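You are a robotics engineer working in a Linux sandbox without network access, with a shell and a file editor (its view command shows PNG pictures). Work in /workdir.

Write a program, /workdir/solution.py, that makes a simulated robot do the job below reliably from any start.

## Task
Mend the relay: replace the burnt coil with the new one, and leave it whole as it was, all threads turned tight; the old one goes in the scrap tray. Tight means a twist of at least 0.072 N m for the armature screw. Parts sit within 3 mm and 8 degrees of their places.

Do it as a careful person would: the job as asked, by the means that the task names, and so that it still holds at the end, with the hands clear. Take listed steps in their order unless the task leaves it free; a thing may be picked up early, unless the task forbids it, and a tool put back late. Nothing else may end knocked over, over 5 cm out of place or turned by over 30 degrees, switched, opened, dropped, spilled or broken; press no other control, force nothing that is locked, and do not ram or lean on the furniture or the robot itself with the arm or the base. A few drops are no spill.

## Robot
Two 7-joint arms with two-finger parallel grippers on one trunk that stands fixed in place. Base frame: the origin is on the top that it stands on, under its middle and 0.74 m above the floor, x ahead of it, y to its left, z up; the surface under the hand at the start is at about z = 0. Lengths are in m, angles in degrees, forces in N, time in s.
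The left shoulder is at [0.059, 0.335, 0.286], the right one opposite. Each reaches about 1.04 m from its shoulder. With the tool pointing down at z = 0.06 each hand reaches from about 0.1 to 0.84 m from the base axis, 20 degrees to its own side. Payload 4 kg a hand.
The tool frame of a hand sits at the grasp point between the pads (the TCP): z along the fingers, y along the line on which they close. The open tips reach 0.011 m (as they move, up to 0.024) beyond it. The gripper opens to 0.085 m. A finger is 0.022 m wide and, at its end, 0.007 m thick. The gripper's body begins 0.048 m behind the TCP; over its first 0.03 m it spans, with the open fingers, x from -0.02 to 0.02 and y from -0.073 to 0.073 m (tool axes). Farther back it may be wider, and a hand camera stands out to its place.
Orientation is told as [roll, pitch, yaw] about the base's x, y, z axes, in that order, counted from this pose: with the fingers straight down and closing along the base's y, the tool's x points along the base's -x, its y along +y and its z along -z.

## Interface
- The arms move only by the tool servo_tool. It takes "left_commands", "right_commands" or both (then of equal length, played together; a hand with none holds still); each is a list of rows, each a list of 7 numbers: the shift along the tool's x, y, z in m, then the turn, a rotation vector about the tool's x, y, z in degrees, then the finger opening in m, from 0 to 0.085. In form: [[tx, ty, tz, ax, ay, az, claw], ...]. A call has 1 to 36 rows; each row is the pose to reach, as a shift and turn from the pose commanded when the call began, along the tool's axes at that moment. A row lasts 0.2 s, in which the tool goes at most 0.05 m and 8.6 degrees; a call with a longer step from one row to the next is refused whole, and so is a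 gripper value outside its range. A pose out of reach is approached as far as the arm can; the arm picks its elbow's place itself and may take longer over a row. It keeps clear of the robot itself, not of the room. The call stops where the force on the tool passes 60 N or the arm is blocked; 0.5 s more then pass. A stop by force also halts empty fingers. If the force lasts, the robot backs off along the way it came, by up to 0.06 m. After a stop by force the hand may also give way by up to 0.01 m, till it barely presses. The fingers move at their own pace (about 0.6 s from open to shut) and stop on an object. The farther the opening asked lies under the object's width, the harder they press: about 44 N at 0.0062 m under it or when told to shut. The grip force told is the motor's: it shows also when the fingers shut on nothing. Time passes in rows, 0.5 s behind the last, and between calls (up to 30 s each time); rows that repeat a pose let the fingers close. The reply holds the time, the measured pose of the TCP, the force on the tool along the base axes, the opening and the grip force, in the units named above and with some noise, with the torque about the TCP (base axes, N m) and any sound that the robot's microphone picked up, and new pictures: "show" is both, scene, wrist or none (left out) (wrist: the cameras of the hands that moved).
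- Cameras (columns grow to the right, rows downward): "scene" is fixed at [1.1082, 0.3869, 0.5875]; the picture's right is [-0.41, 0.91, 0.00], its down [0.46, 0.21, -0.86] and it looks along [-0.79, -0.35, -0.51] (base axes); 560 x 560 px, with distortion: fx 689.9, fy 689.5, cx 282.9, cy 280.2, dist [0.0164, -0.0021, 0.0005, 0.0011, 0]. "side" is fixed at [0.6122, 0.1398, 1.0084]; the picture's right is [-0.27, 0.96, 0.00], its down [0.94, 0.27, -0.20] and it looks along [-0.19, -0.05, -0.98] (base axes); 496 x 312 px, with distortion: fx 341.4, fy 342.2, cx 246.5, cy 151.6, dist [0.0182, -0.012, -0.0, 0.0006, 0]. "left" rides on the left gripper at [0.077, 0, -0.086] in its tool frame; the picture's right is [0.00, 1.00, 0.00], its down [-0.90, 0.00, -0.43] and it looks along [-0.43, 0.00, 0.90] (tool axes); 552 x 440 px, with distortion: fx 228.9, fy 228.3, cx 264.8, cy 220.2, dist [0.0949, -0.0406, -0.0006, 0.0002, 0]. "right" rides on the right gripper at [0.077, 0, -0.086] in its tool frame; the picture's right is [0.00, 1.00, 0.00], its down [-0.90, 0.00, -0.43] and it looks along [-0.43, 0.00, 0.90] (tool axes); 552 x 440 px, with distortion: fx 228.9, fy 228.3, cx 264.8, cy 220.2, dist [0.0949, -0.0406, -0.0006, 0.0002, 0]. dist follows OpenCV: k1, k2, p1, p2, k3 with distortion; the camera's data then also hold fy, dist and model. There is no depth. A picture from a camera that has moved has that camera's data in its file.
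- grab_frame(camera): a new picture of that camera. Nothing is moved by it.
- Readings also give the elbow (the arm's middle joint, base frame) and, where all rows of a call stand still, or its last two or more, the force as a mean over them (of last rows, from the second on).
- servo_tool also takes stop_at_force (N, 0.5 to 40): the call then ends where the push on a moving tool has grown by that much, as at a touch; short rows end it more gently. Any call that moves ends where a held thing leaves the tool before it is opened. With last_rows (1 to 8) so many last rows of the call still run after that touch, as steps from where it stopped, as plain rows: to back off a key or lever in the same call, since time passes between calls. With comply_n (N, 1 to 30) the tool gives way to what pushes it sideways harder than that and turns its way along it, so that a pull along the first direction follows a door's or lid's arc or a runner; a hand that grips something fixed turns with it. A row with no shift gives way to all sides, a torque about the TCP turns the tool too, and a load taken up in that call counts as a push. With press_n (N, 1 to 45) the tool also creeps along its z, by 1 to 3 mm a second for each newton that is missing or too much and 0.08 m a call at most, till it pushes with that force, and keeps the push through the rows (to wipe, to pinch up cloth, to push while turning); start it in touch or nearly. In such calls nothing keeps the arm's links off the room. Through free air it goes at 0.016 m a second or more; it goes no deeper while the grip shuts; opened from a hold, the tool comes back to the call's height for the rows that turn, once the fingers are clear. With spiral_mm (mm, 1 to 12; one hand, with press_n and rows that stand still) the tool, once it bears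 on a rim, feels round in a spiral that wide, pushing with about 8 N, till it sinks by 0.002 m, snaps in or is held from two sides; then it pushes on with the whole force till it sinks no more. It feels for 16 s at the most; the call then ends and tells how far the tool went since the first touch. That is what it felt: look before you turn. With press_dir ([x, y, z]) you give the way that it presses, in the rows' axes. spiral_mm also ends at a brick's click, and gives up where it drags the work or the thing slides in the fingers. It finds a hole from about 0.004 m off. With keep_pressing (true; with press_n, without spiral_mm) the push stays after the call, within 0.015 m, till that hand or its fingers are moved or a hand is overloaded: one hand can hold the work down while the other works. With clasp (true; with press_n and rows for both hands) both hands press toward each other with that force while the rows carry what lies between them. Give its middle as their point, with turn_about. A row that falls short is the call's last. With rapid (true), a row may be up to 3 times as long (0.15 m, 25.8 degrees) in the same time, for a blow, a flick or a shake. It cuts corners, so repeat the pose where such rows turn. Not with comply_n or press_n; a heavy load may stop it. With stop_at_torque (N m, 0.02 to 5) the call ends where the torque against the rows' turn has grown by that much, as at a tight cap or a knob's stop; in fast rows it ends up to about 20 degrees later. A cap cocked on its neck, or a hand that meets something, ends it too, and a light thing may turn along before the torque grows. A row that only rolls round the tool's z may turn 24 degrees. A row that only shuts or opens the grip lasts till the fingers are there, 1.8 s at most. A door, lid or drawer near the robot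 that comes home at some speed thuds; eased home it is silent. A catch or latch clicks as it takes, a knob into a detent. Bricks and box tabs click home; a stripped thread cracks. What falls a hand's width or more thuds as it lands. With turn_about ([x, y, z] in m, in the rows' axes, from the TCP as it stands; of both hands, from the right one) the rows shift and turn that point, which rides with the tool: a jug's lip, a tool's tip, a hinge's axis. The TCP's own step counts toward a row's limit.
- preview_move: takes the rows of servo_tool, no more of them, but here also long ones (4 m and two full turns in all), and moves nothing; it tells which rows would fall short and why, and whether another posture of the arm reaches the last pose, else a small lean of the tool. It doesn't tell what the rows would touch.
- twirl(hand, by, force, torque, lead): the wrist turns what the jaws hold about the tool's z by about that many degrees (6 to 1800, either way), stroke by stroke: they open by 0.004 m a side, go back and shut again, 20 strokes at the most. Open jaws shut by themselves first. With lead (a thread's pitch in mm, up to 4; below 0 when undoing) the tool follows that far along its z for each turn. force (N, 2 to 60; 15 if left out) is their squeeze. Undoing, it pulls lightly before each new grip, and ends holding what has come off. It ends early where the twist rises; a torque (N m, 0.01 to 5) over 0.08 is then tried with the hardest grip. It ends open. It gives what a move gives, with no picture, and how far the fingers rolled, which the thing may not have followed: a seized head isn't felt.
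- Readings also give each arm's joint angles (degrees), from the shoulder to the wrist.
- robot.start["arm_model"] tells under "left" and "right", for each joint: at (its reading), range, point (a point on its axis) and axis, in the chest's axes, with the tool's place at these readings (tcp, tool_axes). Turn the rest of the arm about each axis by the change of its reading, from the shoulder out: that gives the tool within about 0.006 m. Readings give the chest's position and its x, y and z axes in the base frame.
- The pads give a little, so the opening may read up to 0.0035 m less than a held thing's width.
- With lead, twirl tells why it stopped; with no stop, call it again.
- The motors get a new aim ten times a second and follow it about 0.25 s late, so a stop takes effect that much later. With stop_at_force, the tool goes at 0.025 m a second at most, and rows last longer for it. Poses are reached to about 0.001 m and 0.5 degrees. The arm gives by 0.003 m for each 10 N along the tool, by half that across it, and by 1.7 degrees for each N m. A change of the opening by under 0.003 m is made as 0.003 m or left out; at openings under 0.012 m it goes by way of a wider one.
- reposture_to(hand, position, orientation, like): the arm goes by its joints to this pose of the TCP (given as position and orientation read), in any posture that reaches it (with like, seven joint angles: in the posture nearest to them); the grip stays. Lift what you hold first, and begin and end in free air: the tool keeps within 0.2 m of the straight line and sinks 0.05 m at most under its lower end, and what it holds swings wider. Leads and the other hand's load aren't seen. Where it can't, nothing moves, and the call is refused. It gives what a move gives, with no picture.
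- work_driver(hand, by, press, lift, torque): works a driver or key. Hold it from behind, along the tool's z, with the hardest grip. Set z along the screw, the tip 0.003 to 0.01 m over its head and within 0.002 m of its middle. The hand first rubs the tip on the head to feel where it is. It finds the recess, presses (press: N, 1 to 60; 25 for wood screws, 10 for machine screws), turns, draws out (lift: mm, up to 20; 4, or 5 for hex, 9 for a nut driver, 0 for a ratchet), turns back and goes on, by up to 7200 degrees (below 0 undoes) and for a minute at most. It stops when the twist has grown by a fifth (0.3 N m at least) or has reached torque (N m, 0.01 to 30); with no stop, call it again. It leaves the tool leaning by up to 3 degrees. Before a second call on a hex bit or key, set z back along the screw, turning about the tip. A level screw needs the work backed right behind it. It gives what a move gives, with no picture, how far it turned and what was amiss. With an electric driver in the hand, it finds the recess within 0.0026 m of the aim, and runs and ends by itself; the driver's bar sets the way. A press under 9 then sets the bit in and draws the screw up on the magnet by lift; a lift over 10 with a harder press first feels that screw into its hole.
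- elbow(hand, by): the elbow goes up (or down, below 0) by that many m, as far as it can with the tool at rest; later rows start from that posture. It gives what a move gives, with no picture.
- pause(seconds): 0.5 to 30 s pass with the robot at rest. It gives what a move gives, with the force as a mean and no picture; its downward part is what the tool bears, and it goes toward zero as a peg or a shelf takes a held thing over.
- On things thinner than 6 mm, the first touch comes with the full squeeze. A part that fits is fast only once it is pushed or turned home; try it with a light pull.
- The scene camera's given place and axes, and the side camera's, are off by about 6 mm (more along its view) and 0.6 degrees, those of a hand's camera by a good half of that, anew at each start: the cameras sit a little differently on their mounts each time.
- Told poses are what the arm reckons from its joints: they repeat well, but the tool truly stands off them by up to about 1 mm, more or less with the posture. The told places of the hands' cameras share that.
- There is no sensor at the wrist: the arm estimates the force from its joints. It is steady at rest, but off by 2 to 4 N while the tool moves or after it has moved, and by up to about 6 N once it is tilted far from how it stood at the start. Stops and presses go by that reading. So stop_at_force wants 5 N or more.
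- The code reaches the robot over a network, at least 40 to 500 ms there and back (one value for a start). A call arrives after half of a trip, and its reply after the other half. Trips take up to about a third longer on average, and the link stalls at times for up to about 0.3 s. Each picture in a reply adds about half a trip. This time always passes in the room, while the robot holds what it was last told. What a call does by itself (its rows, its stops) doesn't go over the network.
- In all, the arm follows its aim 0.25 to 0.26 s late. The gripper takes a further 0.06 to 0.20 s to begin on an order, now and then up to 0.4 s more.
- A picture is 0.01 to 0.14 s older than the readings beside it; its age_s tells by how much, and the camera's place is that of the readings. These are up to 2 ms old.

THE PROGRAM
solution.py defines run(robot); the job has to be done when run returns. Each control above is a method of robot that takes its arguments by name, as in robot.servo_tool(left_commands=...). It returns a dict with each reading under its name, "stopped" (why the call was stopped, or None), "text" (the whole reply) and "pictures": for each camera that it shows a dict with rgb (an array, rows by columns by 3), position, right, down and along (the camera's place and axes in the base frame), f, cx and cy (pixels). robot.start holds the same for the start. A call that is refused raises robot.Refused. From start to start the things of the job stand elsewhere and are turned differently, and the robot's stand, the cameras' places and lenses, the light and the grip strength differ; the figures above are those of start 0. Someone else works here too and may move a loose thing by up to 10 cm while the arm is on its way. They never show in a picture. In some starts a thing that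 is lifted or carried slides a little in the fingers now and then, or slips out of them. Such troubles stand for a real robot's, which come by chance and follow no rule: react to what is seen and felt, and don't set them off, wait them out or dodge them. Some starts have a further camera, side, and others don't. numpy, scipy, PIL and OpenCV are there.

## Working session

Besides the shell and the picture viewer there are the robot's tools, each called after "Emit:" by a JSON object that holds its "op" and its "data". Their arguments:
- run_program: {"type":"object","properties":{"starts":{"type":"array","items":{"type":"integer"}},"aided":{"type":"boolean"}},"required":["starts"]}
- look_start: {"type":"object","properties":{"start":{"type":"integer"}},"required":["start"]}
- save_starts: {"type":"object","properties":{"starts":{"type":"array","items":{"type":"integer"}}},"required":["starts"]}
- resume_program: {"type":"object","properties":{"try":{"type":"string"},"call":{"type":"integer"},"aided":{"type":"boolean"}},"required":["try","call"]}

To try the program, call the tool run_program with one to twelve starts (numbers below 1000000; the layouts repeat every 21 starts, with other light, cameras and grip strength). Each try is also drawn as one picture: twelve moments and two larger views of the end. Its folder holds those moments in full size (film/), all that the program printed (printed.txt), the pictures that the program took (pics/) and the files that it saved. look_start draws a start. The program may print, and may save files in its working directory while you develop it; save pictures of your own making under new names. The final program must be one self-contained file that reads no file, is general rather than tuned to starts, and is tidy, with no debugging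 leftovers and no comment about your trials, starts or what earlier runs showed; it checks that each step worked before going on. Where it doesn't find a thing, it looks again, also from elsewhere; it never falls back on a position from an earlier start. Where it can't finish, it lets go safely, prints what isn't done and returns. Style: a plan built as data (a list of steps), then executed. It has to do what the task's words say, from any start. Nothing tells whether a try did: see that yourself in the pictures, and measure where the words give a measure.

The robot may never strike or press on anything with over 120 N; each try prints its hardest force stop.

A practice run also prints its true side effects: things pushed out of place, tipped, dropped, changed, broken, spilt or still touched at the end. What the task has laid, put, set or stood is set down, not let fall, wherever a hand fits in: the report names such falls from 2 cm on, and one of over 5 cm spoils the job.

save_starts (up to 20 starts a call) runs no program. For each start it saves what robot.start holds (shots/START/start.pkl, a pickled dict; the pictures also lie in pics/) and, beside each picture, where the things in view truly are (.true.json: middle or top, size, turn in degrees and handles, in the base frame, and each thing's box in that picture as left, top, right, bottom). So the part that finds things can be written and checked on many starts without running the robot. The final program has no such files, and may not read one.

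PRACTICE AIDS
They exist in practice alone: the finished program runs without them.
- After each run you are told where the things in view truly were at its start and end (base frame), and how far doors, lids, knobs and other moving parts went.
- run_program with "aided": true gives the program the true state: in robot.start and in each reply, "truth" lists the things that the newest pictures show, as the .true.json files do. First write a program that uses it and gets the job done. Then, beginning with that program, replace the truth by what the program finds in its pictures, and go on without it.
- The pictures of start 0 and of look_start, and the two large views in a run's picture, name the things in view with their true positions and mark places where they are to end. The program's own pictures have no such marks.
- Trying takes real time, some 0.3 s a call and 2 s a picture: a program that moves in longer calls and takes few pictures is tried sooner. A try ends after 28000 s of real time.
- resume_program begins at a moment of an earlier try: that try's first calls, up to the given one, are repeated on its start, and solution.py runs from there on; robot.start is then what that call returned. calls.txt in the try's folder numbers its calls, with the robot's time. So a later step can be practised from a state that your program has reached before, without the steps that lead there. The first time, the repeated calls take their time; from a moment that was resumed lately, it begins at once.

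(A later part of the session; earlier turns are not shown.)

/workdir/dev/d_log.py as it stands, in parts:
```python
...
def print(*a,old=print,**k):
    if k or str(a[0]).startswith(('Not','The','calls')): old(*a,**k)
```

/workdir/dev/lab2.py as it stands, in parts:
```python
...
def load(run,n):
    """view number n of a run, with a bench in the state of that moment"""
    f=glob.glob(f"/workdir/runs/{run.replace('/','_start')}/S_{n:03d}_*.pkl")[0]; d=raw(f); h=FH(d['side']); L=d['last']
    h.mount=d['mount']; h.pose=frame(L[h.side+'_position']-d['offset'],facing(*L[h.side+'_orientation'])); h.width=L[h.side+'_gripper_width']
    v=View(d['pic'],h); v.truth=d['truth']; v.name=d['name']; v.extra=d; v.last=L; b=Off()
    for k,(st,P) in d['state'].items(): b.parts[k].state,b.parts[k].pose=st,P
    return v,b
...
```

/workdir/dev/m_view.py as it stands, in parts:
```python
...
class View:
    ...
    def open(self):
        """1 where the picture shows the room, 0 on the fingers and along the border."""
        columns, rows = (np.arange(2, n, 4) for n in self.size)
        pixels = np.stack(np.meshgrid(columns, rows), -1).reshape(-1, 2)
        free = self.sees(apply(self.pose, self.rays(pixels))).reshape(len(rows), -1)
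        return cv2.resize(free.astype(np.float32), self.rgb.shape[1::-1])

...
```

```bash
cd /workdir; cat dev/d_log.py; cat lg st mkx; cat dev/x_on2.py; cat dev/lab2.py; cat crop.py
```

```text
# ---- development only: logging against the truth
import pickle, traceback
np.set_printoptions(precision=2,suppress=True,linewidth=220)
class D: calls=0; t=0; truth={}; fresh=set(); n=0; tag=''; f=open('log.txt','w'); job=None; rest={}; last=''; leaning=False
TN={'screw':'armature screw','cover':'relay cover','armature':'relay armature','burnt coil':'burnt coil','new coil':'coil','driver':'cross screwdriver','tray':'scrap tray'}
def log(*a): print(f'[{D.calls} t{D.t:.0f}]',*a,file=D.f,flush=True)
def note(rep):
    t=rep.get('truth') or []
    if isinstance(t,dict): t=t['things']
    for x in t:
        if 'centre' not in x: continue
        n=x['name']; D.truth[n]=x; c=vec(*x['centre'])
        h=next((h for h in((D.job.left,D.job.right) if D.job else()) if h.part and TN[h.part.name]==n),None)
        if h:
            o=apply(inv(h.pose),c); old=D.rest.get((n,h.side)); D.rest.pop(n,None)
            if old is None or np.abs(o-old).max()>.0026:
                log('INHAND' if old is None else 'SLIDE',n,h.side,o*1e3,'belief',apply(h.held,h.part.middle)*1e3,'yaw',x['yaw'],'tilt',x['tilt'],'z',c[2]); D.rest[n,h.side]=o
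        else:
            D.rest.pop((n,'left'),None); D.rest.pop((n,'right'),None); old=D.rest.get(n)
            if n=='armature screw':
                if abs(x['tilt']-D.leaning)>12: log('SCREW',x['centre'],'tilt',x['tilt']); D.leaning=x['tilt']
            elif old is None or np.abs(c-old).max()>.004:
                log('AT' if old is None else 'MOVED',n,x['centre'],'yaw',x['yaw'],'tilt',x['tilt'])
                D.rest[n]=c
def err(part,pose):
    t=D.truth.get(TN.get(part.name))
    if t is None or pose is None: return ''
    lying=pose@inv(part.rests[0])
    return f"err {(apply(pose,part.middle)-t['centre'])*1e3} yaw {wrap(heading(lying)-t['yaw'],min(part.period,180)):.1f} tilt {math.degrees(math.acos(np.clip(lying[2,2],-1,1))):.0f}/{t['tilt']}"
def patch(cls,name):
    def deco(f):
        old=getattr(cls,name); setattr(cls,name,lambda s,*a,**k:f(old,s,*a,**k))
    return deco
D.states=open('states.pkl','wb')
def snapshot(j):
    return dict(parts={k:(p.state,p.pose) for k,p in j.parts.items()},job={k:v for k,v in vars(j).items() if isinstance(v,(int,float,np.ndarray,type(None),np.floating))},
        hands={h.side:dict({k:v for k,v in vars(h).items() if k not in('link','arm','view')},part=h.part and h.part.name) for h in(j.left,j.right)},index=D.index)
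D.index=0
@patch(Link,'call')
def _(old,s,name,**k):
    if D.job: pickle.dump((D.calls,snapshot(D.job)),D.states); D.states.flush()
    try: rep=old(s,name,**k)
    except s.robot.Refused as e:
        log('REFUSED',name,str(e)[:200]); raise
    D.calls+=1; D.t=rep['time_s']; note(rep)
    odd=[l for l in rep['text'].split('\n') if l.strip() and not l.startswith(('left_','right_','chest','time_s','stopped in','picture','truth')) and not any(w in l for w in('joints allow','hardest press','stops so far'))]
    if odd and name!='reposture_to' or any('heard' in l for l in odd): log('TEXT',[l[:160] for l in odd])
    if 'stop_at_torque' in k and rep['stopped']: log('STOPPED torque',rep['stopped'][:20],rep['left_wrist_torque'],rep['left_joint angles'][6])
    elif rep['stopped'] and not('stop_at_force' in k and 'as much as was asked' in rep['stopped']): log('STOPPED',rep['stopped'][:170])
    return rep
@patch(View,'__init__')
def _(old,s,pic,hand):
    old(s,pic,hand); D.n+=1; pic=dict(pic); pic['rgb']=cv2.imencode('.png',pic['rgb'])[1]
    name=[f.name for f in traceback.extract_stack() if f.name not in('_','<lambda>','look','__init__','<genexpr>')][-1]; s.name=D.last=f'{D.n:03d}_{name}'
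    state={p.name:(p.state,p.pose) for p in D.job.parts.values()}
    pickle.dump(dict(pic=pic,side=hand.side,last={k:v for k,v in hand.link.readings.items() if k not in('pictures','text','truth')},truth=dict(D.truth),mount=hand.mount,offset=hand.offset,state=state,held=hand.held,part=hand.part and hand.part.name),open(f'S_{s.name}.pkl','wb'))
@patch(Job,'__init__')
def _(old,s,robot): old(s,robot); D.job=s; note(robot.start); pickle.dump({k:robot.start[k] for k in('arm_model','chest position')},open('model.pkl','wb'))
@patch(Bench,'match')
def _(old,s,part,view,pose):
    r=old(s,part,view,pose); log(' match',part.name,part.state,view.name,f'{r[0]:.2f} d',(apply(r[1],part.middle)-apply(pose,part.middle))*1e3,err(part,r[1])); return r
@patch(Bench,'search')
def _(old,s,part,view,*a):
    r=old(s,part,view,*a); log(' search',part.name,view.name,f'{r[0]:.2f}',None if r[1] is None else apply(r[1],part.middle)*1e3,err(part,r[1])); return r
@patch(Bench,'measure')
def _(old,s,h):
    r=old(s,h); log(' measure',h.side,s.relay.pose[:3,3]*1e3,f'{heading(s.relay.pose):.2f}','offset',h.offset*1e3); return r
@patch(Bench,'spot')
def _(old,s,h,o,t):
    r=old(s,h,o,t); log(' spot',h.part.name,r[:3,3]*1e3,round(heading(r))); return r
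@patch(Bench,'review_hold')
def _(old,s,h):
    b=h.held; old(s,h)
    if h.part is s.driver: log(' hold',D.last,f'{h.view.likeness(h.part,h.pose@h.held)[0]:.2f}',err(h.part,h.pose@h.held))
    if h.held is not b: log(' REVIEW',h.part.name,D.last,(apply(h.held,h.part.middle)-apply(b,h.part.middle))*1e3,rotvec(h.held@inv(b)),err(h.part,h.pose@h.held))
@patch(Hand,'touch_down')
def _(old,s,g):
    r=old(s,g); log(' lower',s.part and s.part.name,f'{r*1e3:.1f}',s.pose[:2,3]*1e3,'q',np.round(s.read('joint angles')),s.part and err(s.part,s.pose@s.held)); return r
def _head(view,near,model,old=head_from_above):
    r=old(view,near,model); t=D.truth.get('armature screw'); hole=apply(D.job.seat(D.job.armature),STANDING_HEAD)
    log(' head',view.name,f'{r[0]:.2f} off',(r[1]-near)[:2]*1e3,'to hole',(r[1]-hole)*1e3,*(('true',(t['centre']-hole)[:2]*1e3,t['foot_top_z'],t['tilt']) if t else())); return r
head_from_above=_head
def _hole(view,near,old=hole_from_above):
    r=old(view,near); log(' hole',view.name,f'{r[0]:.2f}',(r[1]-near)[:2]*1e3); return r
hole_from_above=_hole
def _side(view,near,old=head_from_side):
    r=old(view,near); t=D.truth.get('armature screw')
    log(' side',view.name,f'{r[0]:.2f} h {(r[1][2]-D.job.top)*1e3:.1f} u {(r[1]-near)@upright_axes(view,near)[0]*1e3:.1f}',*(('true',t['foot_top_z'][1],t['tilt']) if t else())); return r
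head_from_side=_side
@patch(Job,'seen_too_high')
def _(old,s,p):
    r=old(s,p); log(' seen high',D.last,r*1e3,s.too_high(p)*1e3,err(s.left.part,p)); return r
@patch(Hand,'press')
def _(old,s,f,**k):
    r=old(s,f,**k); log(' press',f,k,s.pose[:3,3]*1e3,s.read('wrist_force')); return r
@patch(Hand,'close')
def _(old,s,w):
    r=old(s,w); log(' close',s.side,r,s.width,s.read('wrist_force'),s.read('orientation'),'q',np.round(s.read('joint angles'))); return r
@patch(Job,'stroke')
def _(old,s,sense,force):
    S='armature screw'; a=D.truth.get(S,{}).get('yaw',0); r=old(s,sense,force); t=D.truth.get(S)
    log(' stroke',sense,force,f'head {s.head*1e3:.1f}',r,*(('d',(-sense*(t['yaw']-a))%360,'top',t['foot_top_z'][1]) if t else())); return r
def _tip(sightings,tip,old=locate_tip):
    r=old(sightings,tip); t=D.truth.get(TN['driver'])
    log(' tip' if len(sightings)>1 else ' peek',sightings[-1][0].name[:3],f'{r[0]:.2f}',(r[1]-TIP)*1e3,'true',t and round((apply(inv(sightings[-1][1]),t['centre'])[2]+.1023-.168)*1e3,1)); return r
locate_tip=_tip
def _tabs(view,side,old=tab_contrast):
    r=old(view,side); t=D.truth.get('coil'); log(' tabs',view.name,f'{r:.3f}','true side',t and abs(round(wrap(heading(side)-t['yaw'],180)))); return r
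tab_contrast=_tabs
def _cal(*a,old=calibrate):
    r=old(*a); log(' calibrate',f'{r[0]:.2f}'); return r
calibrate=_cal
def _step(text,f):
    def g(job,*a):
        log('==',text)
        try: return f(job,*a)
        except Exception as e:
            log('TROUBLE',type(e).__name__,e,[f'{x.name}:{x.lineno}' for x in traceback.extract_tb(e.__traceback__) if x.name not in('_','<lambda>','g')]); raise
    return g
_w={}
for _s in PLAN:
    if _s[1] not in _w: _w[_s[1]]=_step(_s[1].__name__,_s[1])
PLAN=[(s[0],_w[s[1]],*s[2:]) for s in PLAN]
Job.undo_screw=_w[Job.undo_screw]; Job.recover=_step('recover',Job.recover)
def run(robot,old=run):
    old(robot); log('END',{n:(t['centre'],t['yaw'],t['tilt']) for n,t in D.truth.items()}); print('calls',D.calls,'time',D.t)
def print(*a,old=print,**k):
    if k or str(a[0]).startswith(('Not','The','calls')): old(*a,**k)
#!/bin/bash
# lg RUN/START [from-call] [to-call]: log without the routine lines
f=runs/${1/\//_start}/log.txt
awk -v a=${2:-0} -v b=${3:-99999} '{c=substr($1,2)+0; if(c>=a&&c<=b) print}' $f | grep -v "search .*\(survey\|measure\)" | sed 's/  */ /g; s/\[ /[/g; s/ \]/]/g' | cut -c1-${W:-210}
#!/usr/bin/env python
# st RUN/START: the strokes in short
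import sys,re
for a in sys.argv[1:]:
    print('#',a); out=[]
    for l in open('/workdir/runs/'+a.replace('/','_start')+'/log.txt'):
        c=l.split()[0][1:]
        m=re.search(r'stroke (-?1) (\d+) head (\S+) (\w+)(?: d (\S+) top (\S+))?',l)
        if m: out.append(f"{m[3]}{'' if m[2]=='6' else 'F'+m[2]}"+(f"/{float(m[5]):.0f}" if m[5] and abs(float(m[5])-178)>8 else '')+('T' if m[4]=='True' else ''))
        elif ' tip ' in l:
            m=re.search(r'tip (\d+) (\S+) \[(.*?)\] true (\S+)',l); out.append(f"G{m[2]}[{','.join(f'{float(x):.0f}' for x in m[3].split())}|{m[4]}]")
        elif 'STOPPED' in l and 'torque' in l: out.append('!')
        elif re.search('== (undo|tighten)',l): out.append('\n['+c+'] '+l.split(']',1)[1].strip()[:10])
        elif 'TROUBLE' in l: out.append('\n['+c+'] '+l.split(']',1)[1].strip()[8:].split('[')[0][:80])
    print(' '.join(out))
#!/usr/bin/env python
# mkx RUN/START CALL|vVIEW script.py : solution.py that resumes with the state of that moment; script defines go(job)
import sys,pickle,base64,glob,os,subprocess,zlib
r,at,script=sys.argv[1:4]; d='/workdir/runs/'+r.replace('/','_start'); src=os.environ.get('FROM',r); sd='/workdir/runs/'+src.replace('/','_start')
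model=pickle.load(open(sd+'/model.pkl' if os.path.exists(sd+'/model.pkl') else f"/workdir/shots/{r.split('/')[1]}/start.pkl",'rb')); model={k:model[k] for k in('arm_model','chest position')}
if at[0]=='v':
    hands={}
    for f in sorted(glob.glob(d+'/S_*.pkl'))[:int(at[1:])]:
        v=pickle.load(open(f,'rb')); hands[v['side']]=dict(mount=v['mount'],offset=v['offset'],part=v['part'],held=v['held'])
    st=dict(parts=v['state'],hands=hands,job={})
else:
    f=open(d+'/states.pkl','rb')
    while True:
        n,st=pickle.load(f)
        if n>=int(at): break
ov=[pickle.load(open(f,'rb')) for f in sorted(glob.glob(sd+'/S_*_survey.pkl'))[:3]]
blob=base64.b64encode(zlib.compress(pickle.dumps((model,st,[(o['pic'],o['last']) for o in ov])))).decode()
subprocess.run(['./mk','d_log.py'])
open('/workdir/solution.py','a').write(f"\nBLOB='{blob}'\n"+open('/workdir/dev/d_resume.py').read()+open('/workdir/dev/'+script).read())

KEEP=('take the armature off','put the armature on','take the hands clear')

def go(job):
    global MOST_SETBACKS
    MOST_SETBACKS=6
    keep=[s for s in PLAN if s[0] in KEEP]
    PLAN[:]=keep; carry_on(job,0)
import os; os.environ['MODS']='geom hand shape view parts find bench job'
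from lab import *
TN={'screw':'armature screw','cover':COV,'armature':ARM,'burnt coil':OLD,'new coil':NEW,'driver':DRV,'tray':'scrap tray'}
class Off(Job):
    def __init__(s):
        s.parts=make_parts(); s.relay,s.cover,s.armature,s.screw,s.burnt,s.coil,s.driver,s.tray=s.parts.values(); s.overviews=[]
def load(run,n):
    """view number n of a run, with a bench in the state of that moment"""
    f=glob.glob(f"/workdir/runs/{run.replace('/','_start')}/S_{n:03d}_*.pkl")[0]; d=raw(f); h=FH(d['side']); L=d['last']
    h.mount=d['mount']; h.pose=frame(L[h.side+'_position']-d['offset'],facing(*L[h.side+'_orientation'])); h.width=L[h.side+'_gripper_width']
    v=View(d['pic'],h); v.truth=d['truth']; v.name=d['name']; v.extra=d; v.last=L; b=Off()
    for k,(st,P) in d['state'].items(): b.parts[k].state,b.parts[k].pose=st,P
    return v,b
def err(part,pose,v):
    t=v.truth.get(TN.get(part.name))
    if t is None or pose is None: return ''
    lying=pose@inv(part.rests[0])
    return f"err {((apply(pose,part.middle)-t['centre'])*1e3).round(1)} yaw {wrap(heading(lying)-t['yaw'],min(part.period,180)):.1f} tilt {math.degrees(math.acos(np.clip(lying[2,2],-1,1))):.0f}/{t['tilt']}"
# crop.py COLS HALF_MM run/start:n:thing ...   crops around a thing's true centre
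from lab2 import *
items=[]
for a in sys.argv[3:]:
    r,n,w=a.split(':'); v,b=load(r,int(n)); w={'s':'armature screw','a':ARM,'d':DRV,'c':COV,'n':NEW,'o':OLD}.get(w)
    if w is None: items.append((v,[],[0,0,552,440])); continue
    c=tc(v,w); u=v.project(c); h=float(sys.argv[2])/1000/pixel_size(v,c)
    items.append((v,[],[int(max(0,u[0]-h)),int(max(0,u[1]-h)),int(u[0]+h),int(u[1]+h)]))
show(items,int(sys.argv[1]),W=int(os.environ.get('W',400)))
```

```bash
cd /workdir; W=170 ./lg 047/73 440 560 | head -120
```

```text
[444 t1216] peek 104 0.63 [-0.03 -0.17 0.85] true 1.5
[450 t1232] tip 107 0.55 [0.25 0.11 0.86] true 1.1
[455 t1241] peek 108 0.54 [0.85 -0.13 3.52] true 1.6
[455 t1241] side 108_peek 0.66 h 86.9 u 4.2 true 0.091 58
[458 t1250] peek 109 0.60 [0.28 -0.13 0.75] true 1.3
[464 t1266] tip 112 0.55 [0.18 -0.09 0.68] true 1.8
[469 t1274] peek 113 0.54 [1.44 -0.65 3.31] true 1.3
[469 t1274] side 113_peek 0.66 h 86.7 u 3.9 true 0.091 58
[472 t1283] peek 114 0.60 [0.02 -0.16 0.64] true 1.1
[478 t1299] tip 117 0.53 [0.27 -0.02 0.81] true 1.9
[483 t1307] peek 118 0.53 [0.8 -0.16 3.63] true 1.3
[483 t1307] side 118_peek 0.65 h 86.8 u 4.1 true 0.091 58
[492 t1336] close right True 0.0279 [-2.2, 0.7, 0.4] [0.2, -45.2, 97.9] q [41. 39. -7. 102. -76. 31. -62.]
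[498 t1354] hold 119_review_hold 0.61 err [-0.62 -0.06 -4.32] yaw -0.5 tilt 0/1
[503 t1366] lower driver 0.2 [268.23 150.77] q [66. 48. -0. 90. 0. 42. -34.] err [-0.94 -0.48 -4.96] yaw -0.5 tilt 0/1
[504 t1368] AT cross screwdriver [0.286, 0.162, 0.015] yaw 33.0 tilt 0
[506 t1371] match driver parked 120_release 0.69 d [1.19 1.71 0.] err [-0.35 0.98 -4.1] yaw -0.3 tilt 0/0
[511 t1388] match armature fitted 121_pick 0.76 d [0.11 -0.14 0.] err [-0.38 0.09 -1.24] yaw -0.2 tilt 0/0
[512 t1390] match armature fitted 122_pick 0.79 d [-0.37 0.27 0.] err [-0.76 0.37 -1.24] yaw -0.4 tilt 0/0
[518 t1402] match armature fitted 123_pick 0.76 d [1.36 0.16 0.] err [0.6 0.53 -1.24] yaw -0.5 tilt 0/0
[521 t1409] close left True 0.022 [0.7, -2.5, 0.2] [0.0, 0.0, -1.7] q [28. 40. -4. 88. 3. 52. 149.]
[522 t1412] INHAND relay armature left [6.05 0.45 18.29] belief [5.61 0. 19.44] yaw 178.0 tilt 0 z 0.096
[524 t1415] spot armature [505.64 209.82 -0.54] 0
[528 t1428] lower armature -0.0 [505.5 210.1] q [10. 43. -7. 103. 8. 35. 158.] err [0.85 0.07 -1.23] yaw 0.3 tilt 0/0
[529 t1429] AT relay armature [0.5, 0.21, 0.007] yaw -180.0 tilt 0
[531 t1433] match armature parked 127_release 0.84 d [-0.18 0.27 0.] err [-0.54 0.08 -1.24] yaw -0.3 tilt 0/0
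[531 t1433] TROUBLE Retry the screw does not stand in its hole ['tighten_screw:2031']
[531 t1433] == recover
[532 t1436] == tighten_screw
[535 t1440] match armature parked 128_pick 0.83 d [0.01 0.02 0.] err [-0.53 0.1 -1.24] yaw -0.4 tilt 0/0
[536 t1445] match armature parked 129_pick 0.86 d [0.1 -0.3 0.] err [-0.43 -0.2 -1.24] yaw -0.5 tilt 0/0
[542 t1456] match armature parked 130_pick 0.85 d [-0.19 0.23 0.] err [-0.62 0.03 -1.24] yaw -0.5 tilt 0/0
[545 t1464] close left True 0.022 [0.3, -1.8, 1.9] [0.0, 0.0, -0.2] q [10. 43. -7. 103. 8. 34. 158.]
[545 t1464] hole 130_pick 0.70 [-1.6 1.6]
[546 t1466] INHAND relay armature left [6.8 0.58 17.7] belief [6.52 0. 18.54] yaw 180.0 tilt 0 z 0.019
[550 t1476] head 132_head_off 0.42 off [-5.5 0.2] to hole [-5.33 -0.05 3.94] true [0.36 2.94] [0.083, 0.099] 58
[552 t1480] head 133_head_off 0.44 off [-5.5 0.2] to hole [-5.53 -0.05 1.14] true [0.36 2.94] [0.08, 0.096] 58
[554 t1483] head 134_head_off 0.43 off [-5.8 0.2] to hole [-5.73 -0.15 0.] true [0.36 2.94] [0.078, 0.095] 58
[558 t1490] lower armature 0.1 [508.5 69.7] q [25. 41. -9. 88. 8. 52. 145.] err [-0.02 -0.22 -1.14] yaw 0.3 tilt 0/0
[559 t1492] head 135_head_off 0.43 off [-4.8 1.5] to hole [-4.43 1.55 0.] true [1.36 2.94] [0.074, 0.091] 58
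[560 t1494] AT relay armature [0.502, 0.07, 0.084] yaw 179.0 tilt 0
```

```bash
cd /workdir; W=190 ./lg 047/73 200 430 | grep -v "peek\| side \| stroke" | head -100; W=190 ./lg 047/73 560 5000 | grep "TROUBLE\|SCREW\|hole" | head -50
```

```text
[224 t648] tip 056 0.53 [2.45 -0.59 -13.47] true -13.0
[236 t675] == return_driver
[245 t702] close right True 0.0272 [-0.5, 2.2, -1.1] [0.1, -45.2, 97.5] q [42. 39. -7. 102. -76. 31. -62.]
[246 t704] SLIDE cross screwdriver right [14.45 -1.14 9.48] belief [14.52 -0. 14.56] yaw -82.0 tilt 45 z 0.133
[251 t720] hold 059_review_hold 0.59 err [-0.6 -0.6 -5.25] yaw -0.8 tilt 0/1
[256 t732] lower driver -0.2 [272.23 152.87] q [66. 48. -0. 88. 0. 43. -34.] err [-0.52 -0.42 -4.37] yaw -0.8 tilt 0/1
[257 t733] AT cross screwdriver [0.285, 0.161, 0.015] yaw 33.0 tilt 0
[259 t737] match driver parked 060_release 0.67 d [0.4 0.29 0.] err [-0.13 0.56 -4.1] yaw -0.3 tilt 0/0
[259 t737] == ready_coil
[265 t750] match new coil loose 061_pick 0.66 d [-1.87 5.12 -0.81] err [0.19 0.74 -8.63] yaw -2.1 tilt 180/0
[266 t755] TEXT ['left hand out of reach, approached as far as the arm can: row 4 (row 4: joint 4 at its end (1 is at the shoulder); short by 0.006 m and 2.0 degrees)']
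[267 t756] TEXT ['left hand out of reach, approached as far as the arm can: row 1 (row 1: joint 4 at its end (1 is at the shoulder); short by 0.009 m and 4.0 degrees)']
[267 t756] TROUBLE Retry the left hand fell short of its goal ['ready_coil:1576', 'set_aside:1566', 'lift:1546', 'pick:1371', 'look:1354', 'look:365', 'move:258']
[267 t756] == recover
[268 t757] TEXT ['left hand out of reach, approached as far as the arm can: row 1 (row 1: joint 4 at its end (1 is at the shoulder); short by 0.003 m and 0.0 degrees)']
[268 t757] == ready_coil
[269 t759] TEXT ['left hand out of reach, approached as far as the arm can: row 1 (row 1: joint 4 at its end (1 is at the shoulder); short by 0.012 m and 0.0 degrees)']
[272 t769] match new coil loose 062_pick 0.54 d [9.37 -1.58 4.] err [9.55 -0.84 -4.63] yaw -12.5 tilt 166/0
[273 t775] match new coil loose 063_pick 0.65 d [-2.17 -2.02 -2.34] err [7.38 -2.85 -6.97] yaw -3.0 tilt 1/0
[273 t775] TROUBLE Retry the new coil has been moved ['ready_coil:1576', 'set_aside:1566', 'lift:1546', 'pick:1371', 'look:1356']
[273 t775] == recover
[274 t779] == ready_coil
[278 t791] match new coil loose 064_pick 0.65 d [-6.75 3.76 -1.66] err [0.63 0.9 -8.63] yaw -2.2 tilt 180/0
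[279 t795] TEXT ['left hand out of reach, approached as far as the arm can: row 4 (row 4: joint 4 at its end (1 is at the shoulder); short by 0.005 m and 2.0 degrees)']
[280 t797] TEXT ['left hand out of reach, approached as far as the arm can: row 1 (row 1: joint 4 at its end (1 is at the shoulder); short by 0.009 m and 4.0 degrees)']
[280 t797] TROUBLE Retry the left hand fell short of its goal ['ready_coil:1576', 'set_aside:1566', 'lift:1546', 'pick:1371', 'look:1354', 'look:365', 'move:258']
[280 t797] == recover
[281 t798] TEXT ['left hand out of reach, approached as far as the arm can: row 1 (row 1: joint 4 at its end (1 is at the shoulder); short by 0.003 m and 0.0 degrees)']
[281 t798] == ready_coil
[282 t800] TEXT ['left hand out of reach, approached as far as the arm can: row 1 (row 1: joint 4 at its end (1 is at the shoulder); short by 0.01 m and 0.0 degrees)']
[285 t805] match new coil loose 065_pick 0.68 d [-1.37 -1.55 8.] err [-0.74 -0.65 -0.63] yaw 3.5 tilt 0/0
[286 t811] match new coil loose 066_pick 0.79 d [-1.17 0.23 -2.14] err [-1.91 -0.42 -2.77] yaw -1.8 tilt 2/0
[292 t823] match new coil loose 067_pick 0.80 d [1.05 -0.09 2.14] err [-0.86 -0.51 -0.63] yaw -0.7 tilt 0/0
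[293 t827] close left True 0.0365 [-0.1, -1.2, 1.2] [0.2, 0.1, 177.3] q [30. 65. 1. 48. -1. 67. -26.]
[294 t829] INHAND coil left [1.86 -0.71 3.9] belief [1.05 0. 4.93] yaw -1.0 tilt 0 z 0.041
[295 t830] spot new coil [480. 259.82 -0.54] 45
[301 t848] lower new coil 0.2 [479.5 260.3] q [2. 41. -10. 110. 13. 30. 25.] err [-0.78 -0.46 -0.44] yaw 0.1 tilt 0/0
[302 t850] AT coil [0.481, 0.26, 0.021] yaw -45.0 tilt 0
[304 t853] match new coil parked 070_release 0.63 d [0.18 -0.63 0.] err [-0.82 -0.81 -0.63] yaw -0.2 tilt 0/0
[308 t862] match new coil parked 071_ready_coil 0.61 d [0.93 0.92 0.] err [0.11 0.11 -0.63] yaw -1.2 tilt 0/0
[312 t872] match new coil parked 072_ready_coil 0.73 d [-0.69 -0.99 0.] err [-0.58 -0.88 -0.63] yaw 0.7 tilt 0/0
[313 t874] == set_aside
[316 t886] match armature fitted 073_pick 0.75 d [0.91 -0.16 0.] err [0.55 -0.36 -1.24] yaw -0.4 tilt 0/0
[317 t888] match armature fitted 074_pick 0.81 d [-0.08 -0.03 0.] err [0.47 -0.39 -1.24] yaw -0.3 tilt 0/0
[323 t900] match armature fitted 075_pick 0.83 d [0.37 0.18 0.] err [0.84 -0.21 -1.24] yaw -0.2 tilt 0/0
[327 t910] close left True 0.022 [0.7, -2.2, 0.8] [0.1, 0.1, 0.0] q [28. 40. -4. 88. 3. 52. 148.]
[328 t913] INHAND relay armature left [6.7 0.6 18.7] belief [6.02 0. 19.85] yaw 180.0 tilt 0 z 0.096
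[330 t916] spot armature [545.64 189.82 -0.54] 0
[335 t932] lower armature 0.2 [545.9 189.8] q [12. 47. -6. 94. 6. 40. 159.] err [0.88 -0.3 -1.05] yaw 0.0 tilt 0/0
[336 t933] AT relay armature [0.539, 0.19, 0.007] yaw -180.0 tilt 0
[338 t937] match armature parked 079_release 0.84 d [-0.73 0.63 0.] err [-0.09 0.44 -1.24] yaw -0.7 tilt 0/0
[338 t937] == scrap_coil
[346 t961] close left True 0.0336 [0.4, -2.5, 0.6] [-0.3, 0.1, 179.8] q [31. 43. 1. 90. -0. 47. -30.]
[347 t963] INHAND burnt coil left [0.97 -0.01 18.] belief [-0.09 0. 18.33] yaw 180.0 tilt 0 z 0.065
[348 t970] SLIDE burnt coil left [0.09 0.33 20.7] belief [-0.09 0. 18.33] yaw 177.0 tilt 1 z 0.084
[349 t972] match tray loose 080_scrap_coil 0.75 d [-0.67 0.9 0.] err [0.01 0.41 -0.14] yaw -0.6 tilt 0/0
[355 t986] lower burnt coil 2.1 [210. -72.4] q [69. 38. -0. 109. 1. 33. -67.] err [0.01 0.63 2.27] yaw 0.4 tilt 0/0
[356 t987] AT burnt coil [0.21, -0.073, 0.025] yaw 176.0 tilt 0
[358 t991] match burnt coil parked 082_release 0.61 d [0.39 -0.33 0.] err [0.38 0.12 0.17] yaw -1.2 tilt 0/0
[358 t991] == fit_coil
[362 t1001] match new coil parked 083_pick 0.62 d [0.14 -0.45 0.] err [-0.44 -1.33 -0.63] yaw -0.7 tilt 0/0
[363 t1007] match new coil parked 084_pick 0.68 d [-0.6 0.39 0.] err [-1.04 -0.94 -0.63] yaw 0.2 tilt 0/0
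[369 t1018] match new coil parked 085_pick 0.71 d [0.08 0.21 0.] err [-0.96 -0.73 -0.63] yaw -0.8 tilt 0/0
[370 t1020] close left True 0.0359 [1.3, -2.3, 1.0] [0.0, -0.4, 135.1] q [10. 40. 0. 110. -0. 30. 36.]
[371 t1022] INHAND coil left [-0.4 -0.71 4.3] belief [-0.55 0. 5.34] yaw -45.0 tilt 0 z 0.033
[374 t1033] SLIDE coil left [-0.31 -0.31 9.4] belief [-0.55 0. 5.34] yaw -1.0 tilt 0 z 0.061
[376 t1038] lower new coil 5.1 [506.3 69.7] q [37. 44. 12. 91. -11. 47. -20.] err [-0.25 -0.3 4.46] yaw 0.0 tilt 0/0
[377 t1056] TEXT ['the left tool went since the first touch: [-0.0011, 0.0006, -0.0004]']
[377 t1056] press 8 {'spiral_mm': 4} [505.3 69.9 62.3] [1.0, -11.7, 6.4]
[378 t1058] press 12 {} [505.4 70.1 62.1] [-0.8, -10.7, 10.3]
[379 t1059] seen high 087_seen_too_high 0.824093432971823 4.393827896939179 err [-0.36 -0.24 -0.63] yaw -0.5 tilt 0/0
[380 t1062] AT coil [0.506, 0.07, 0.053] yaw 0.0 tilt 0
[382 t1066] match new coil fitted 088_release 0.66 d [-0.7 -0.03 0.] err [-1.06 -0.27 -0.63] yaw -1.3 tilt 0/0
[382 t1066] == fit_armature
[386 t1080] match armature parked 089_pick 0.84 d [-0.14 -0.01 0.] err [-0.24 0.44 -1.24] yaw -0.5 tilt 0/0
[387 t1086] match armature parked 090_pick 0.84 d [0.58 -0.04 0.] err [0.34 0.39 -1.24] yaw -0.9 tilt 0/0
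[393 t1097] match armature parked 091_pick 0.81 d [-0.28 0.02 0.] err [0.07 0.41 -1.24] yaw -0.7 tilt 0/0
[394 t1100] SCREW [0.513, 0.194, 0.005] tilt 58
[395 t1102] close left True 0.022 [-0.6, -1.4, -1.3] [0.0, 0.0, -0.5] q [12. 47. -6. 94. 6. 40. 159.]
[395 t1102] hole 091_pick 0.54 [-2. 0.6]
[396 t1104] INHAND relay armature left [6.2 -0.15 17.7] belief [6.23 0. 18.54] yaw 180.0 tilt 0 z 0.019
[400 t1114] head 093_head_off 0.47 off [-5.3 -0.1] to hole [-5.57 0.22 3.8] true [0.36 3.94] [0.083, 0.099] 58
[402 t1118] head 094_head_off 0.46 off [-5.3 -0.2] to hole [-4.57 -0.18 4.1] true [1.36 3.94] [0.083, 0.1] 58
[404 t1122] head 095_head_off 0.45 off [-5.4 0.3] to hole [-5.57 0.22 4.2] true [0.36 2.94] [0.083, 0.1] 58
[406 t1126] head 096_head_off 0.44 off [-5.4 0.3] to hole [-5.57 0.22 1.2] true [0.36 2.94] [0.08, 0.097] 58
[408 t1130] head 097_head_off 0.43 off [-5.5 0.2] to hole [-5.77 0.22 0.] true [0.36 2.94] [0.079, 0.095] 58
[409 t1132] lower armature 0.0 [508. 69.1] q [25. 41. -8. 88. 7. 52. 146.] err [-0.23 -0.79 -1.24] yaw -0.0 tilt 0/0
[410 t1134] head 098_head_off 0.39 off [-5.3 1.5] to hole [-5.17 1.02 0.] true [0.36 2.94] [0.074, 0.091] 58
[411 t1136] AT relay armature [0.502, 0.069, 0.084] yaw 179.0 tilt 0
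[413 t1139] match armature fitted 099_release 0.79 d [-0.13 -0.57 0.] err [-0.49 0.23 -1.24] yaw -0.3 tilt 0/0
[413 t1139] hole 099_release 0.76 [-1.4 1.5]
[413 t1139] == tighten_screw
[418 t1155] match driver parked 100_pick 0.69 d [0.24 -0.11 0.] err [0.11 0.45 -4.1] yaw -0.4 tilt 0/0
[419 t1157] match driver parked 101_pick 0.71 d [-0.88 -0.19 0.] err [-0.78 0.26 -4.1] yaw -0.3 tilt 0/0
[424 t1167] match driver parked 102_pick 0.70 d [-0.49 -0.54 0.] err [-1.26 -0.28 -4.1] yaw -0.2 tilt 0/0
[425 t1169] close right True 0.0279 [-1.5, 1.6, 1.2] [0.3, -0.1, -147.4] q [66. 48. -1. 89. 1. 43. -35.]
[426 t1171] INHAND cross screwdriver right [19.99 0.58 10.7] belief [19.01 0. 14.6] yaw 33.0 tilt 0 z 0.025
[562 t1498] hole 136_release 0.74 [-2. 0.2]
[594 t1575] TROUBLE Slipped the driver slipped from the left hand ['tighten_screw:2023', 'strokes:1978', 'gauge_tip:1906', 'travel:275', 'check_hold:210']
[725 t1914] TROUBLE Retry the screw does not stand in its hole ['tighten_screw:2031']
[739 t1946] hole 175_pick 0.75 [-1.4 1.6]
[744 t1959] head 177_head_off 0.41 off [4.4 3.2] to hole [4.35 2.7 3.38] true [0.36 2.94] [0.083, 0.099] 57
[746 t1963] head 178_head_off 0.42 off [-5.9 3.8] to hole [-5.95 3.9 4.18] true [0.36 2.94] [0.083, 0.1] 57
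[748 t1967] head 179_head_off 0.40 off [4.3 3.2] to hole [4.05 3.4 1.08] true [0.36 3.94] [0.08, 0.097] 57
[750 t1970] head 180_head_off 0.41 off [3.7 3.1] to hole [3.68 2.91 0.] true [0.36 2.94] [0.078, 0.094] 57
[752 t1974] head 181_head_off 0.42 off [-4.9 1.7] to hole [-4.79 1.47 0.] true [0.36 2.94] [0.074, 0.091] 58
[755 t1980] hole 182_release 0.71 [-1.7 1.7]
[877 t2281] TROUBLE Retry the screw does not stand in its hole ['tighten_screw:2031']
[891 t2312] hole 213_pick 0.71 [-1.6 1.5]
[896 t2324] head 215_head_off 0.38 off [-4.1 1.6] to hole [-3.72 1.77 4.37] true [0.36 3.94] [0.081, 0.097] 57
[898 t2329] head 216_head_off 0.41 off [-1.2 1.1] to hole [-0.92 1.17 4.67] true [0.36 3.94] [0.081, 0.097] 57
[900 t2332] head 217_head_off 0.41 off [-4. 1.6] to hole [-4.12 1.47 0.77] true [0.36 2.94] [0.077, 0.094] 57
[902 t2336] head 218_head_off 0.41 off [-4.1 1.5] to hole [-4.12 1.47 0.] true [0.36 2.94] [0.076, 0.093] 57
[905 t2341] head 219_head_off 0.46 off [-4.5 1.5] to hole [-4.66 1.38 0.] true [0.36 2.94] [0.074, 0.091] 57
[908 t2346] hole 220_release 0.78 [-0.8 1.4]
[1007 t2590] TROUBLE Slipped the driver slipped from the right hand ['tighten_screw:2029', 'return_driver:1946', 'travel:275', 'check_hold:210']
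[1154 t2957] TROUBLE Retry the screw does not stand in its hole ['tighten_screw:2031']
[1166 t2983] hole 284_pick 0.75 [-1.6 1.5]
[1171 t2996] head 286_head_off 0.44 off [-3.1 1.7] to hole [-2.93 1.32 3.6] true [0.36 2.94] [0.083, 0.099] 57
[1173 t3000] head 287_head_off 0.44 off [-3.1 1.8] to hole [-3.33 1.72 4.1] true [0.36 2.94] [0.083, 0.1] 57
[1175 t3004] head 288_head_off 0.43 off [-5.4 0.4] to hole [-5.63 0.42 1.4] true [0.36 2.94] [0.081, 0.097] 57
[1177 t3007] head 289_head_off 0.43 off [-5.8 0.4] to hole [-5.83 0.42 0.] true [0.36 3.94] [0.078, 0.095] 57
[1179 t3011] head 290_head_off 0.43 off [-5. 1.8] to hole [-4.93 1.72 0.] true [0.36 2.94] [0.074, 0.091] 57
[1182 t3016] hole 291_release 0.77 [-2. 1.1]
[1301 t3310] TROUBLE Retry the screw does not stand in its hole ['tighten_screw:2031']
[1316 t3344] hole 322_pick 0.76 [-1.5 1.2]
[1321 t3356] head 324_head_off 0.43 off [-5.6 -0.2] to hole [-5.61 -0.61 4.18] true [0.36 2.94] [0.084, 0.1] 58
[1323 t3361] head 325_head_off 0.43 off [-5.5 -0.1] to hole [-5.31 -0.21 3.98] true [0.36 2.94] [0.084, 0.1] 58
[1325 t3364] head 326_head_off 0.43 off [-5.6 0.1] to hole [-5.11 -0.11 1.88] true [0.36 2.94] [0.081, 0.097] 58
[1327 t3368] head 327_head_off 0.41 off [-5.7 0.1] to hole [-5.31 -0.01 0.] true [0.36 2.94] [0.079, 0.095] 58
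[1332 t3377] head 328_head_off 0.40 off [1.8 3.1] to hole [1.82 3.21 0.] true [0.36 3.94] [0.074, 0.091] 58
[1335 t3383] hole 329_release 0.77 [-1.2 1.2]
[1449 t3671] TROUBLE Retry the screw does not stand in its hole ['tighten_screw:2031']
[1459 t3695] hole 360_pick 0.62 [-1.6 1.4]
[1464 t3707] head 362_head_off 0.50 off [0.4 1.] to hole [0.85 1.47 4.1] true [0.36 3.94] [0.083, 0.1] 59
[1466 t3712] head 363_head_off 0.48 off [0.3 1.] to hole [0.11 0.07 3.96] true [0.36 2.94] [0.083, 0.099] 59
[1468 t3716] head 364_head_off 0.50 off [0.3 1.] to hole [0.01 0.37 4.46] true [0.36 2.94] [0.083, 0.1] 58
[1470 t3720] head 365_head_off 0.51 off [0.6 1.] to hole [0.21 0.47 4.06] true [0.36 2.94] [0.083, 0.099] 58
[1472 t3725] head 366_head_off 0.49 off [0.4 1.1] to hole [0.31 0.07 4.26] true [0.36 2.94] [0.083, 0.1] 58
[1474 t3729] head 367_head_off 0.49 off [0.4 1.] to hole [-0.09 0.37 4.06] true [0.36 2.94] [0.083, 0.099] 58
[1476 t3733] head 368_head_off 0.48 off [0.5 1.] to hole [0.31 1.37 3.96] true [0.36 3.94] [0.083, 0.099] 58
[1478 t3738] head 369_head_off 0.49 off [0.5 1.] to hole [0.51 0.87 4.06] true [0.36 2.94] [0.083, 0.099] 58
[1480 t3742] head 370_head_off 0.52 off [0.5 1.] to hole [0.81 0.67 1.06] true [0.36 2.94] [0.08, 0.096] 58
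[1482 t3745] head 371_head_off 0.50 off [0.5 0.9] to hole [0.51 0.47 0.] true [0.36 2.94] [0.079, 0.095] 58
[1484 t3749] head 372_head_off 0.47 off [-1.2 1.1] to hole [-0.99 1.07 0.] true [0.36 2.94] [0.074, 0.091] 58
[1487 t3755] hole 373_release 0.76 [-1.9 0.6]
[1564 t3951] TROUBLE Slipped the driver slipped from the right hand ['tighten_screw:2029', 'return_driver:1946', 'travel:275', 'check_hold:210']
```

```bash
cd /workdir; W=400 ./py crop.py 4 22 047/73:79:s 047/73:90:s 047/73:91:s 047/73:92:s 047/73:93:s 047/73:99:s 047/73:108:s 047/73:127:s; python - <<'E'
import pickle,glob
for n in (77,78,79,89,90,91,92):
    f=glob.glob(f'/workdir/runs/047_start73/S_{n:03d}_*')[0]; d=pickle.load(open(f,'rb'))
    print(n,f[-20:],d['truth'].get('armature screw'),d['truth'].get('relay armature'))
E
```

```text
77 _077_review_hold.pkl {'name': 'armature screw', 'centre': [0.475, 0.069, 0.089], 'size': [0.009, 0.009, 0.013], 'yaw': -112.0, 'tilt': 0, 'foot_top_z': [0.083, 0.096]} {'name': 'relay armature', 'centre': [0.502, 0.07, 0.095], 'size': [0.07, 0.022, 0.013], 'yaw': 180.0, 'tilt': 0, 'foot_top_z': [0.089, 0.102]}
78 _078_review_hold.pkl {'name': 'armature screw', 'centre': [0.513, 0.19, 0.041], 'size': [0.009, 0.009, 0.013], 'yaw': -112.0, 'tilt': 0, 'foot_top_z': [0.034, 0.047]} {'name': 'relay armature', 'centre': [0.54, 0.19, 0.047], 'size': [0.07, 0.022, 0.013], 'yaw': 180.0, 'tilt': 0, 'foot_top_z': [0.04, 0.053]}
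79 73/S_079_release.pkl {'name': 'armature screw', 'centre': [0.512, 0.189, 0.007], 'size': [0.009, 0.009, 0.013], 'yaw': -112.0, 'tilt': 0, 'foot_top_z': [0.0, 0.013]} {'name': 'relay armature', 'centre': [0.539, 0.19, 0.007], 'size': [0.07, 0.022, 0.013], 'yaw': -180.0, 'tilt': 0, 'foot_top_z': [0.0, 0.013]}
89 art73/S_089_pick.pkl {'name': 'armature screw', 'centre': [0.512, 0.189, 0.007], 'size': [0.009, 0.009, 0.013], 'yaw': -112.0, 'tilt': 0, 'foot_top_z': [0.0, 0.013]} {'name': 'relay armature', 'centre': [0.539, 0.19, 0.007], 'size': [0.07, 0.022, 0.013], 'yaw': -180.0, 'tilt': 0, 'foot_top_z': [0.0, 0.013]}
90 art73/S_090_pick.pkl {'name': 'armature screw', 'centre': [0.512, 0.189, 0.007], 'size': [0.009, 0.009, 0.013], 'yaw': -112.0, 'tilt': 0, 'foot_top_z': [0.0, 0.013]} {'name': 'relay armature', 'centre': [0.539, 0.19, 0.007], 'size': [0.07, 0.022, 0.013], 'yaw': -180.0, 'tilt': 0, 'foot_top_z': [0.0, 0.013]}
91 art73/S_091_pick.pkl {'name': 'armature screw', 'centre': [0.512, 0.189, 0.007], 'size': [0.009, 0.009, 0.013], 'yaw': -112.0, 'tilt': 0, 'foot_top_z': [0.0, 0.013]} {'name': 'relay armature', 'centre': [0.539, 0.19, 0.007], 'size': [0.07, 0.022, 0.013], 'yaw': -180.0, 'tilt': 0, 'foot_top_z': [0.0, 0.013]}
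92 _092_review_hold.pkl {'name': 'armature screw', 'centre': [0.475, 0.074, 0.111], 'size': [0.009, 0.009, 0.013], 'yaw': -121.0, 'tilt': 58, 'foot_top_z': [0.103, 0.12]} {'name': 'relay armature', 'centre': [0.501, 0.07, 0.112], 'size': [0.07, 0.022, 0.013], 'yaw': 180.0, 'tilt': 0, 'foot_top_z': [0.106, 0.119]}
```

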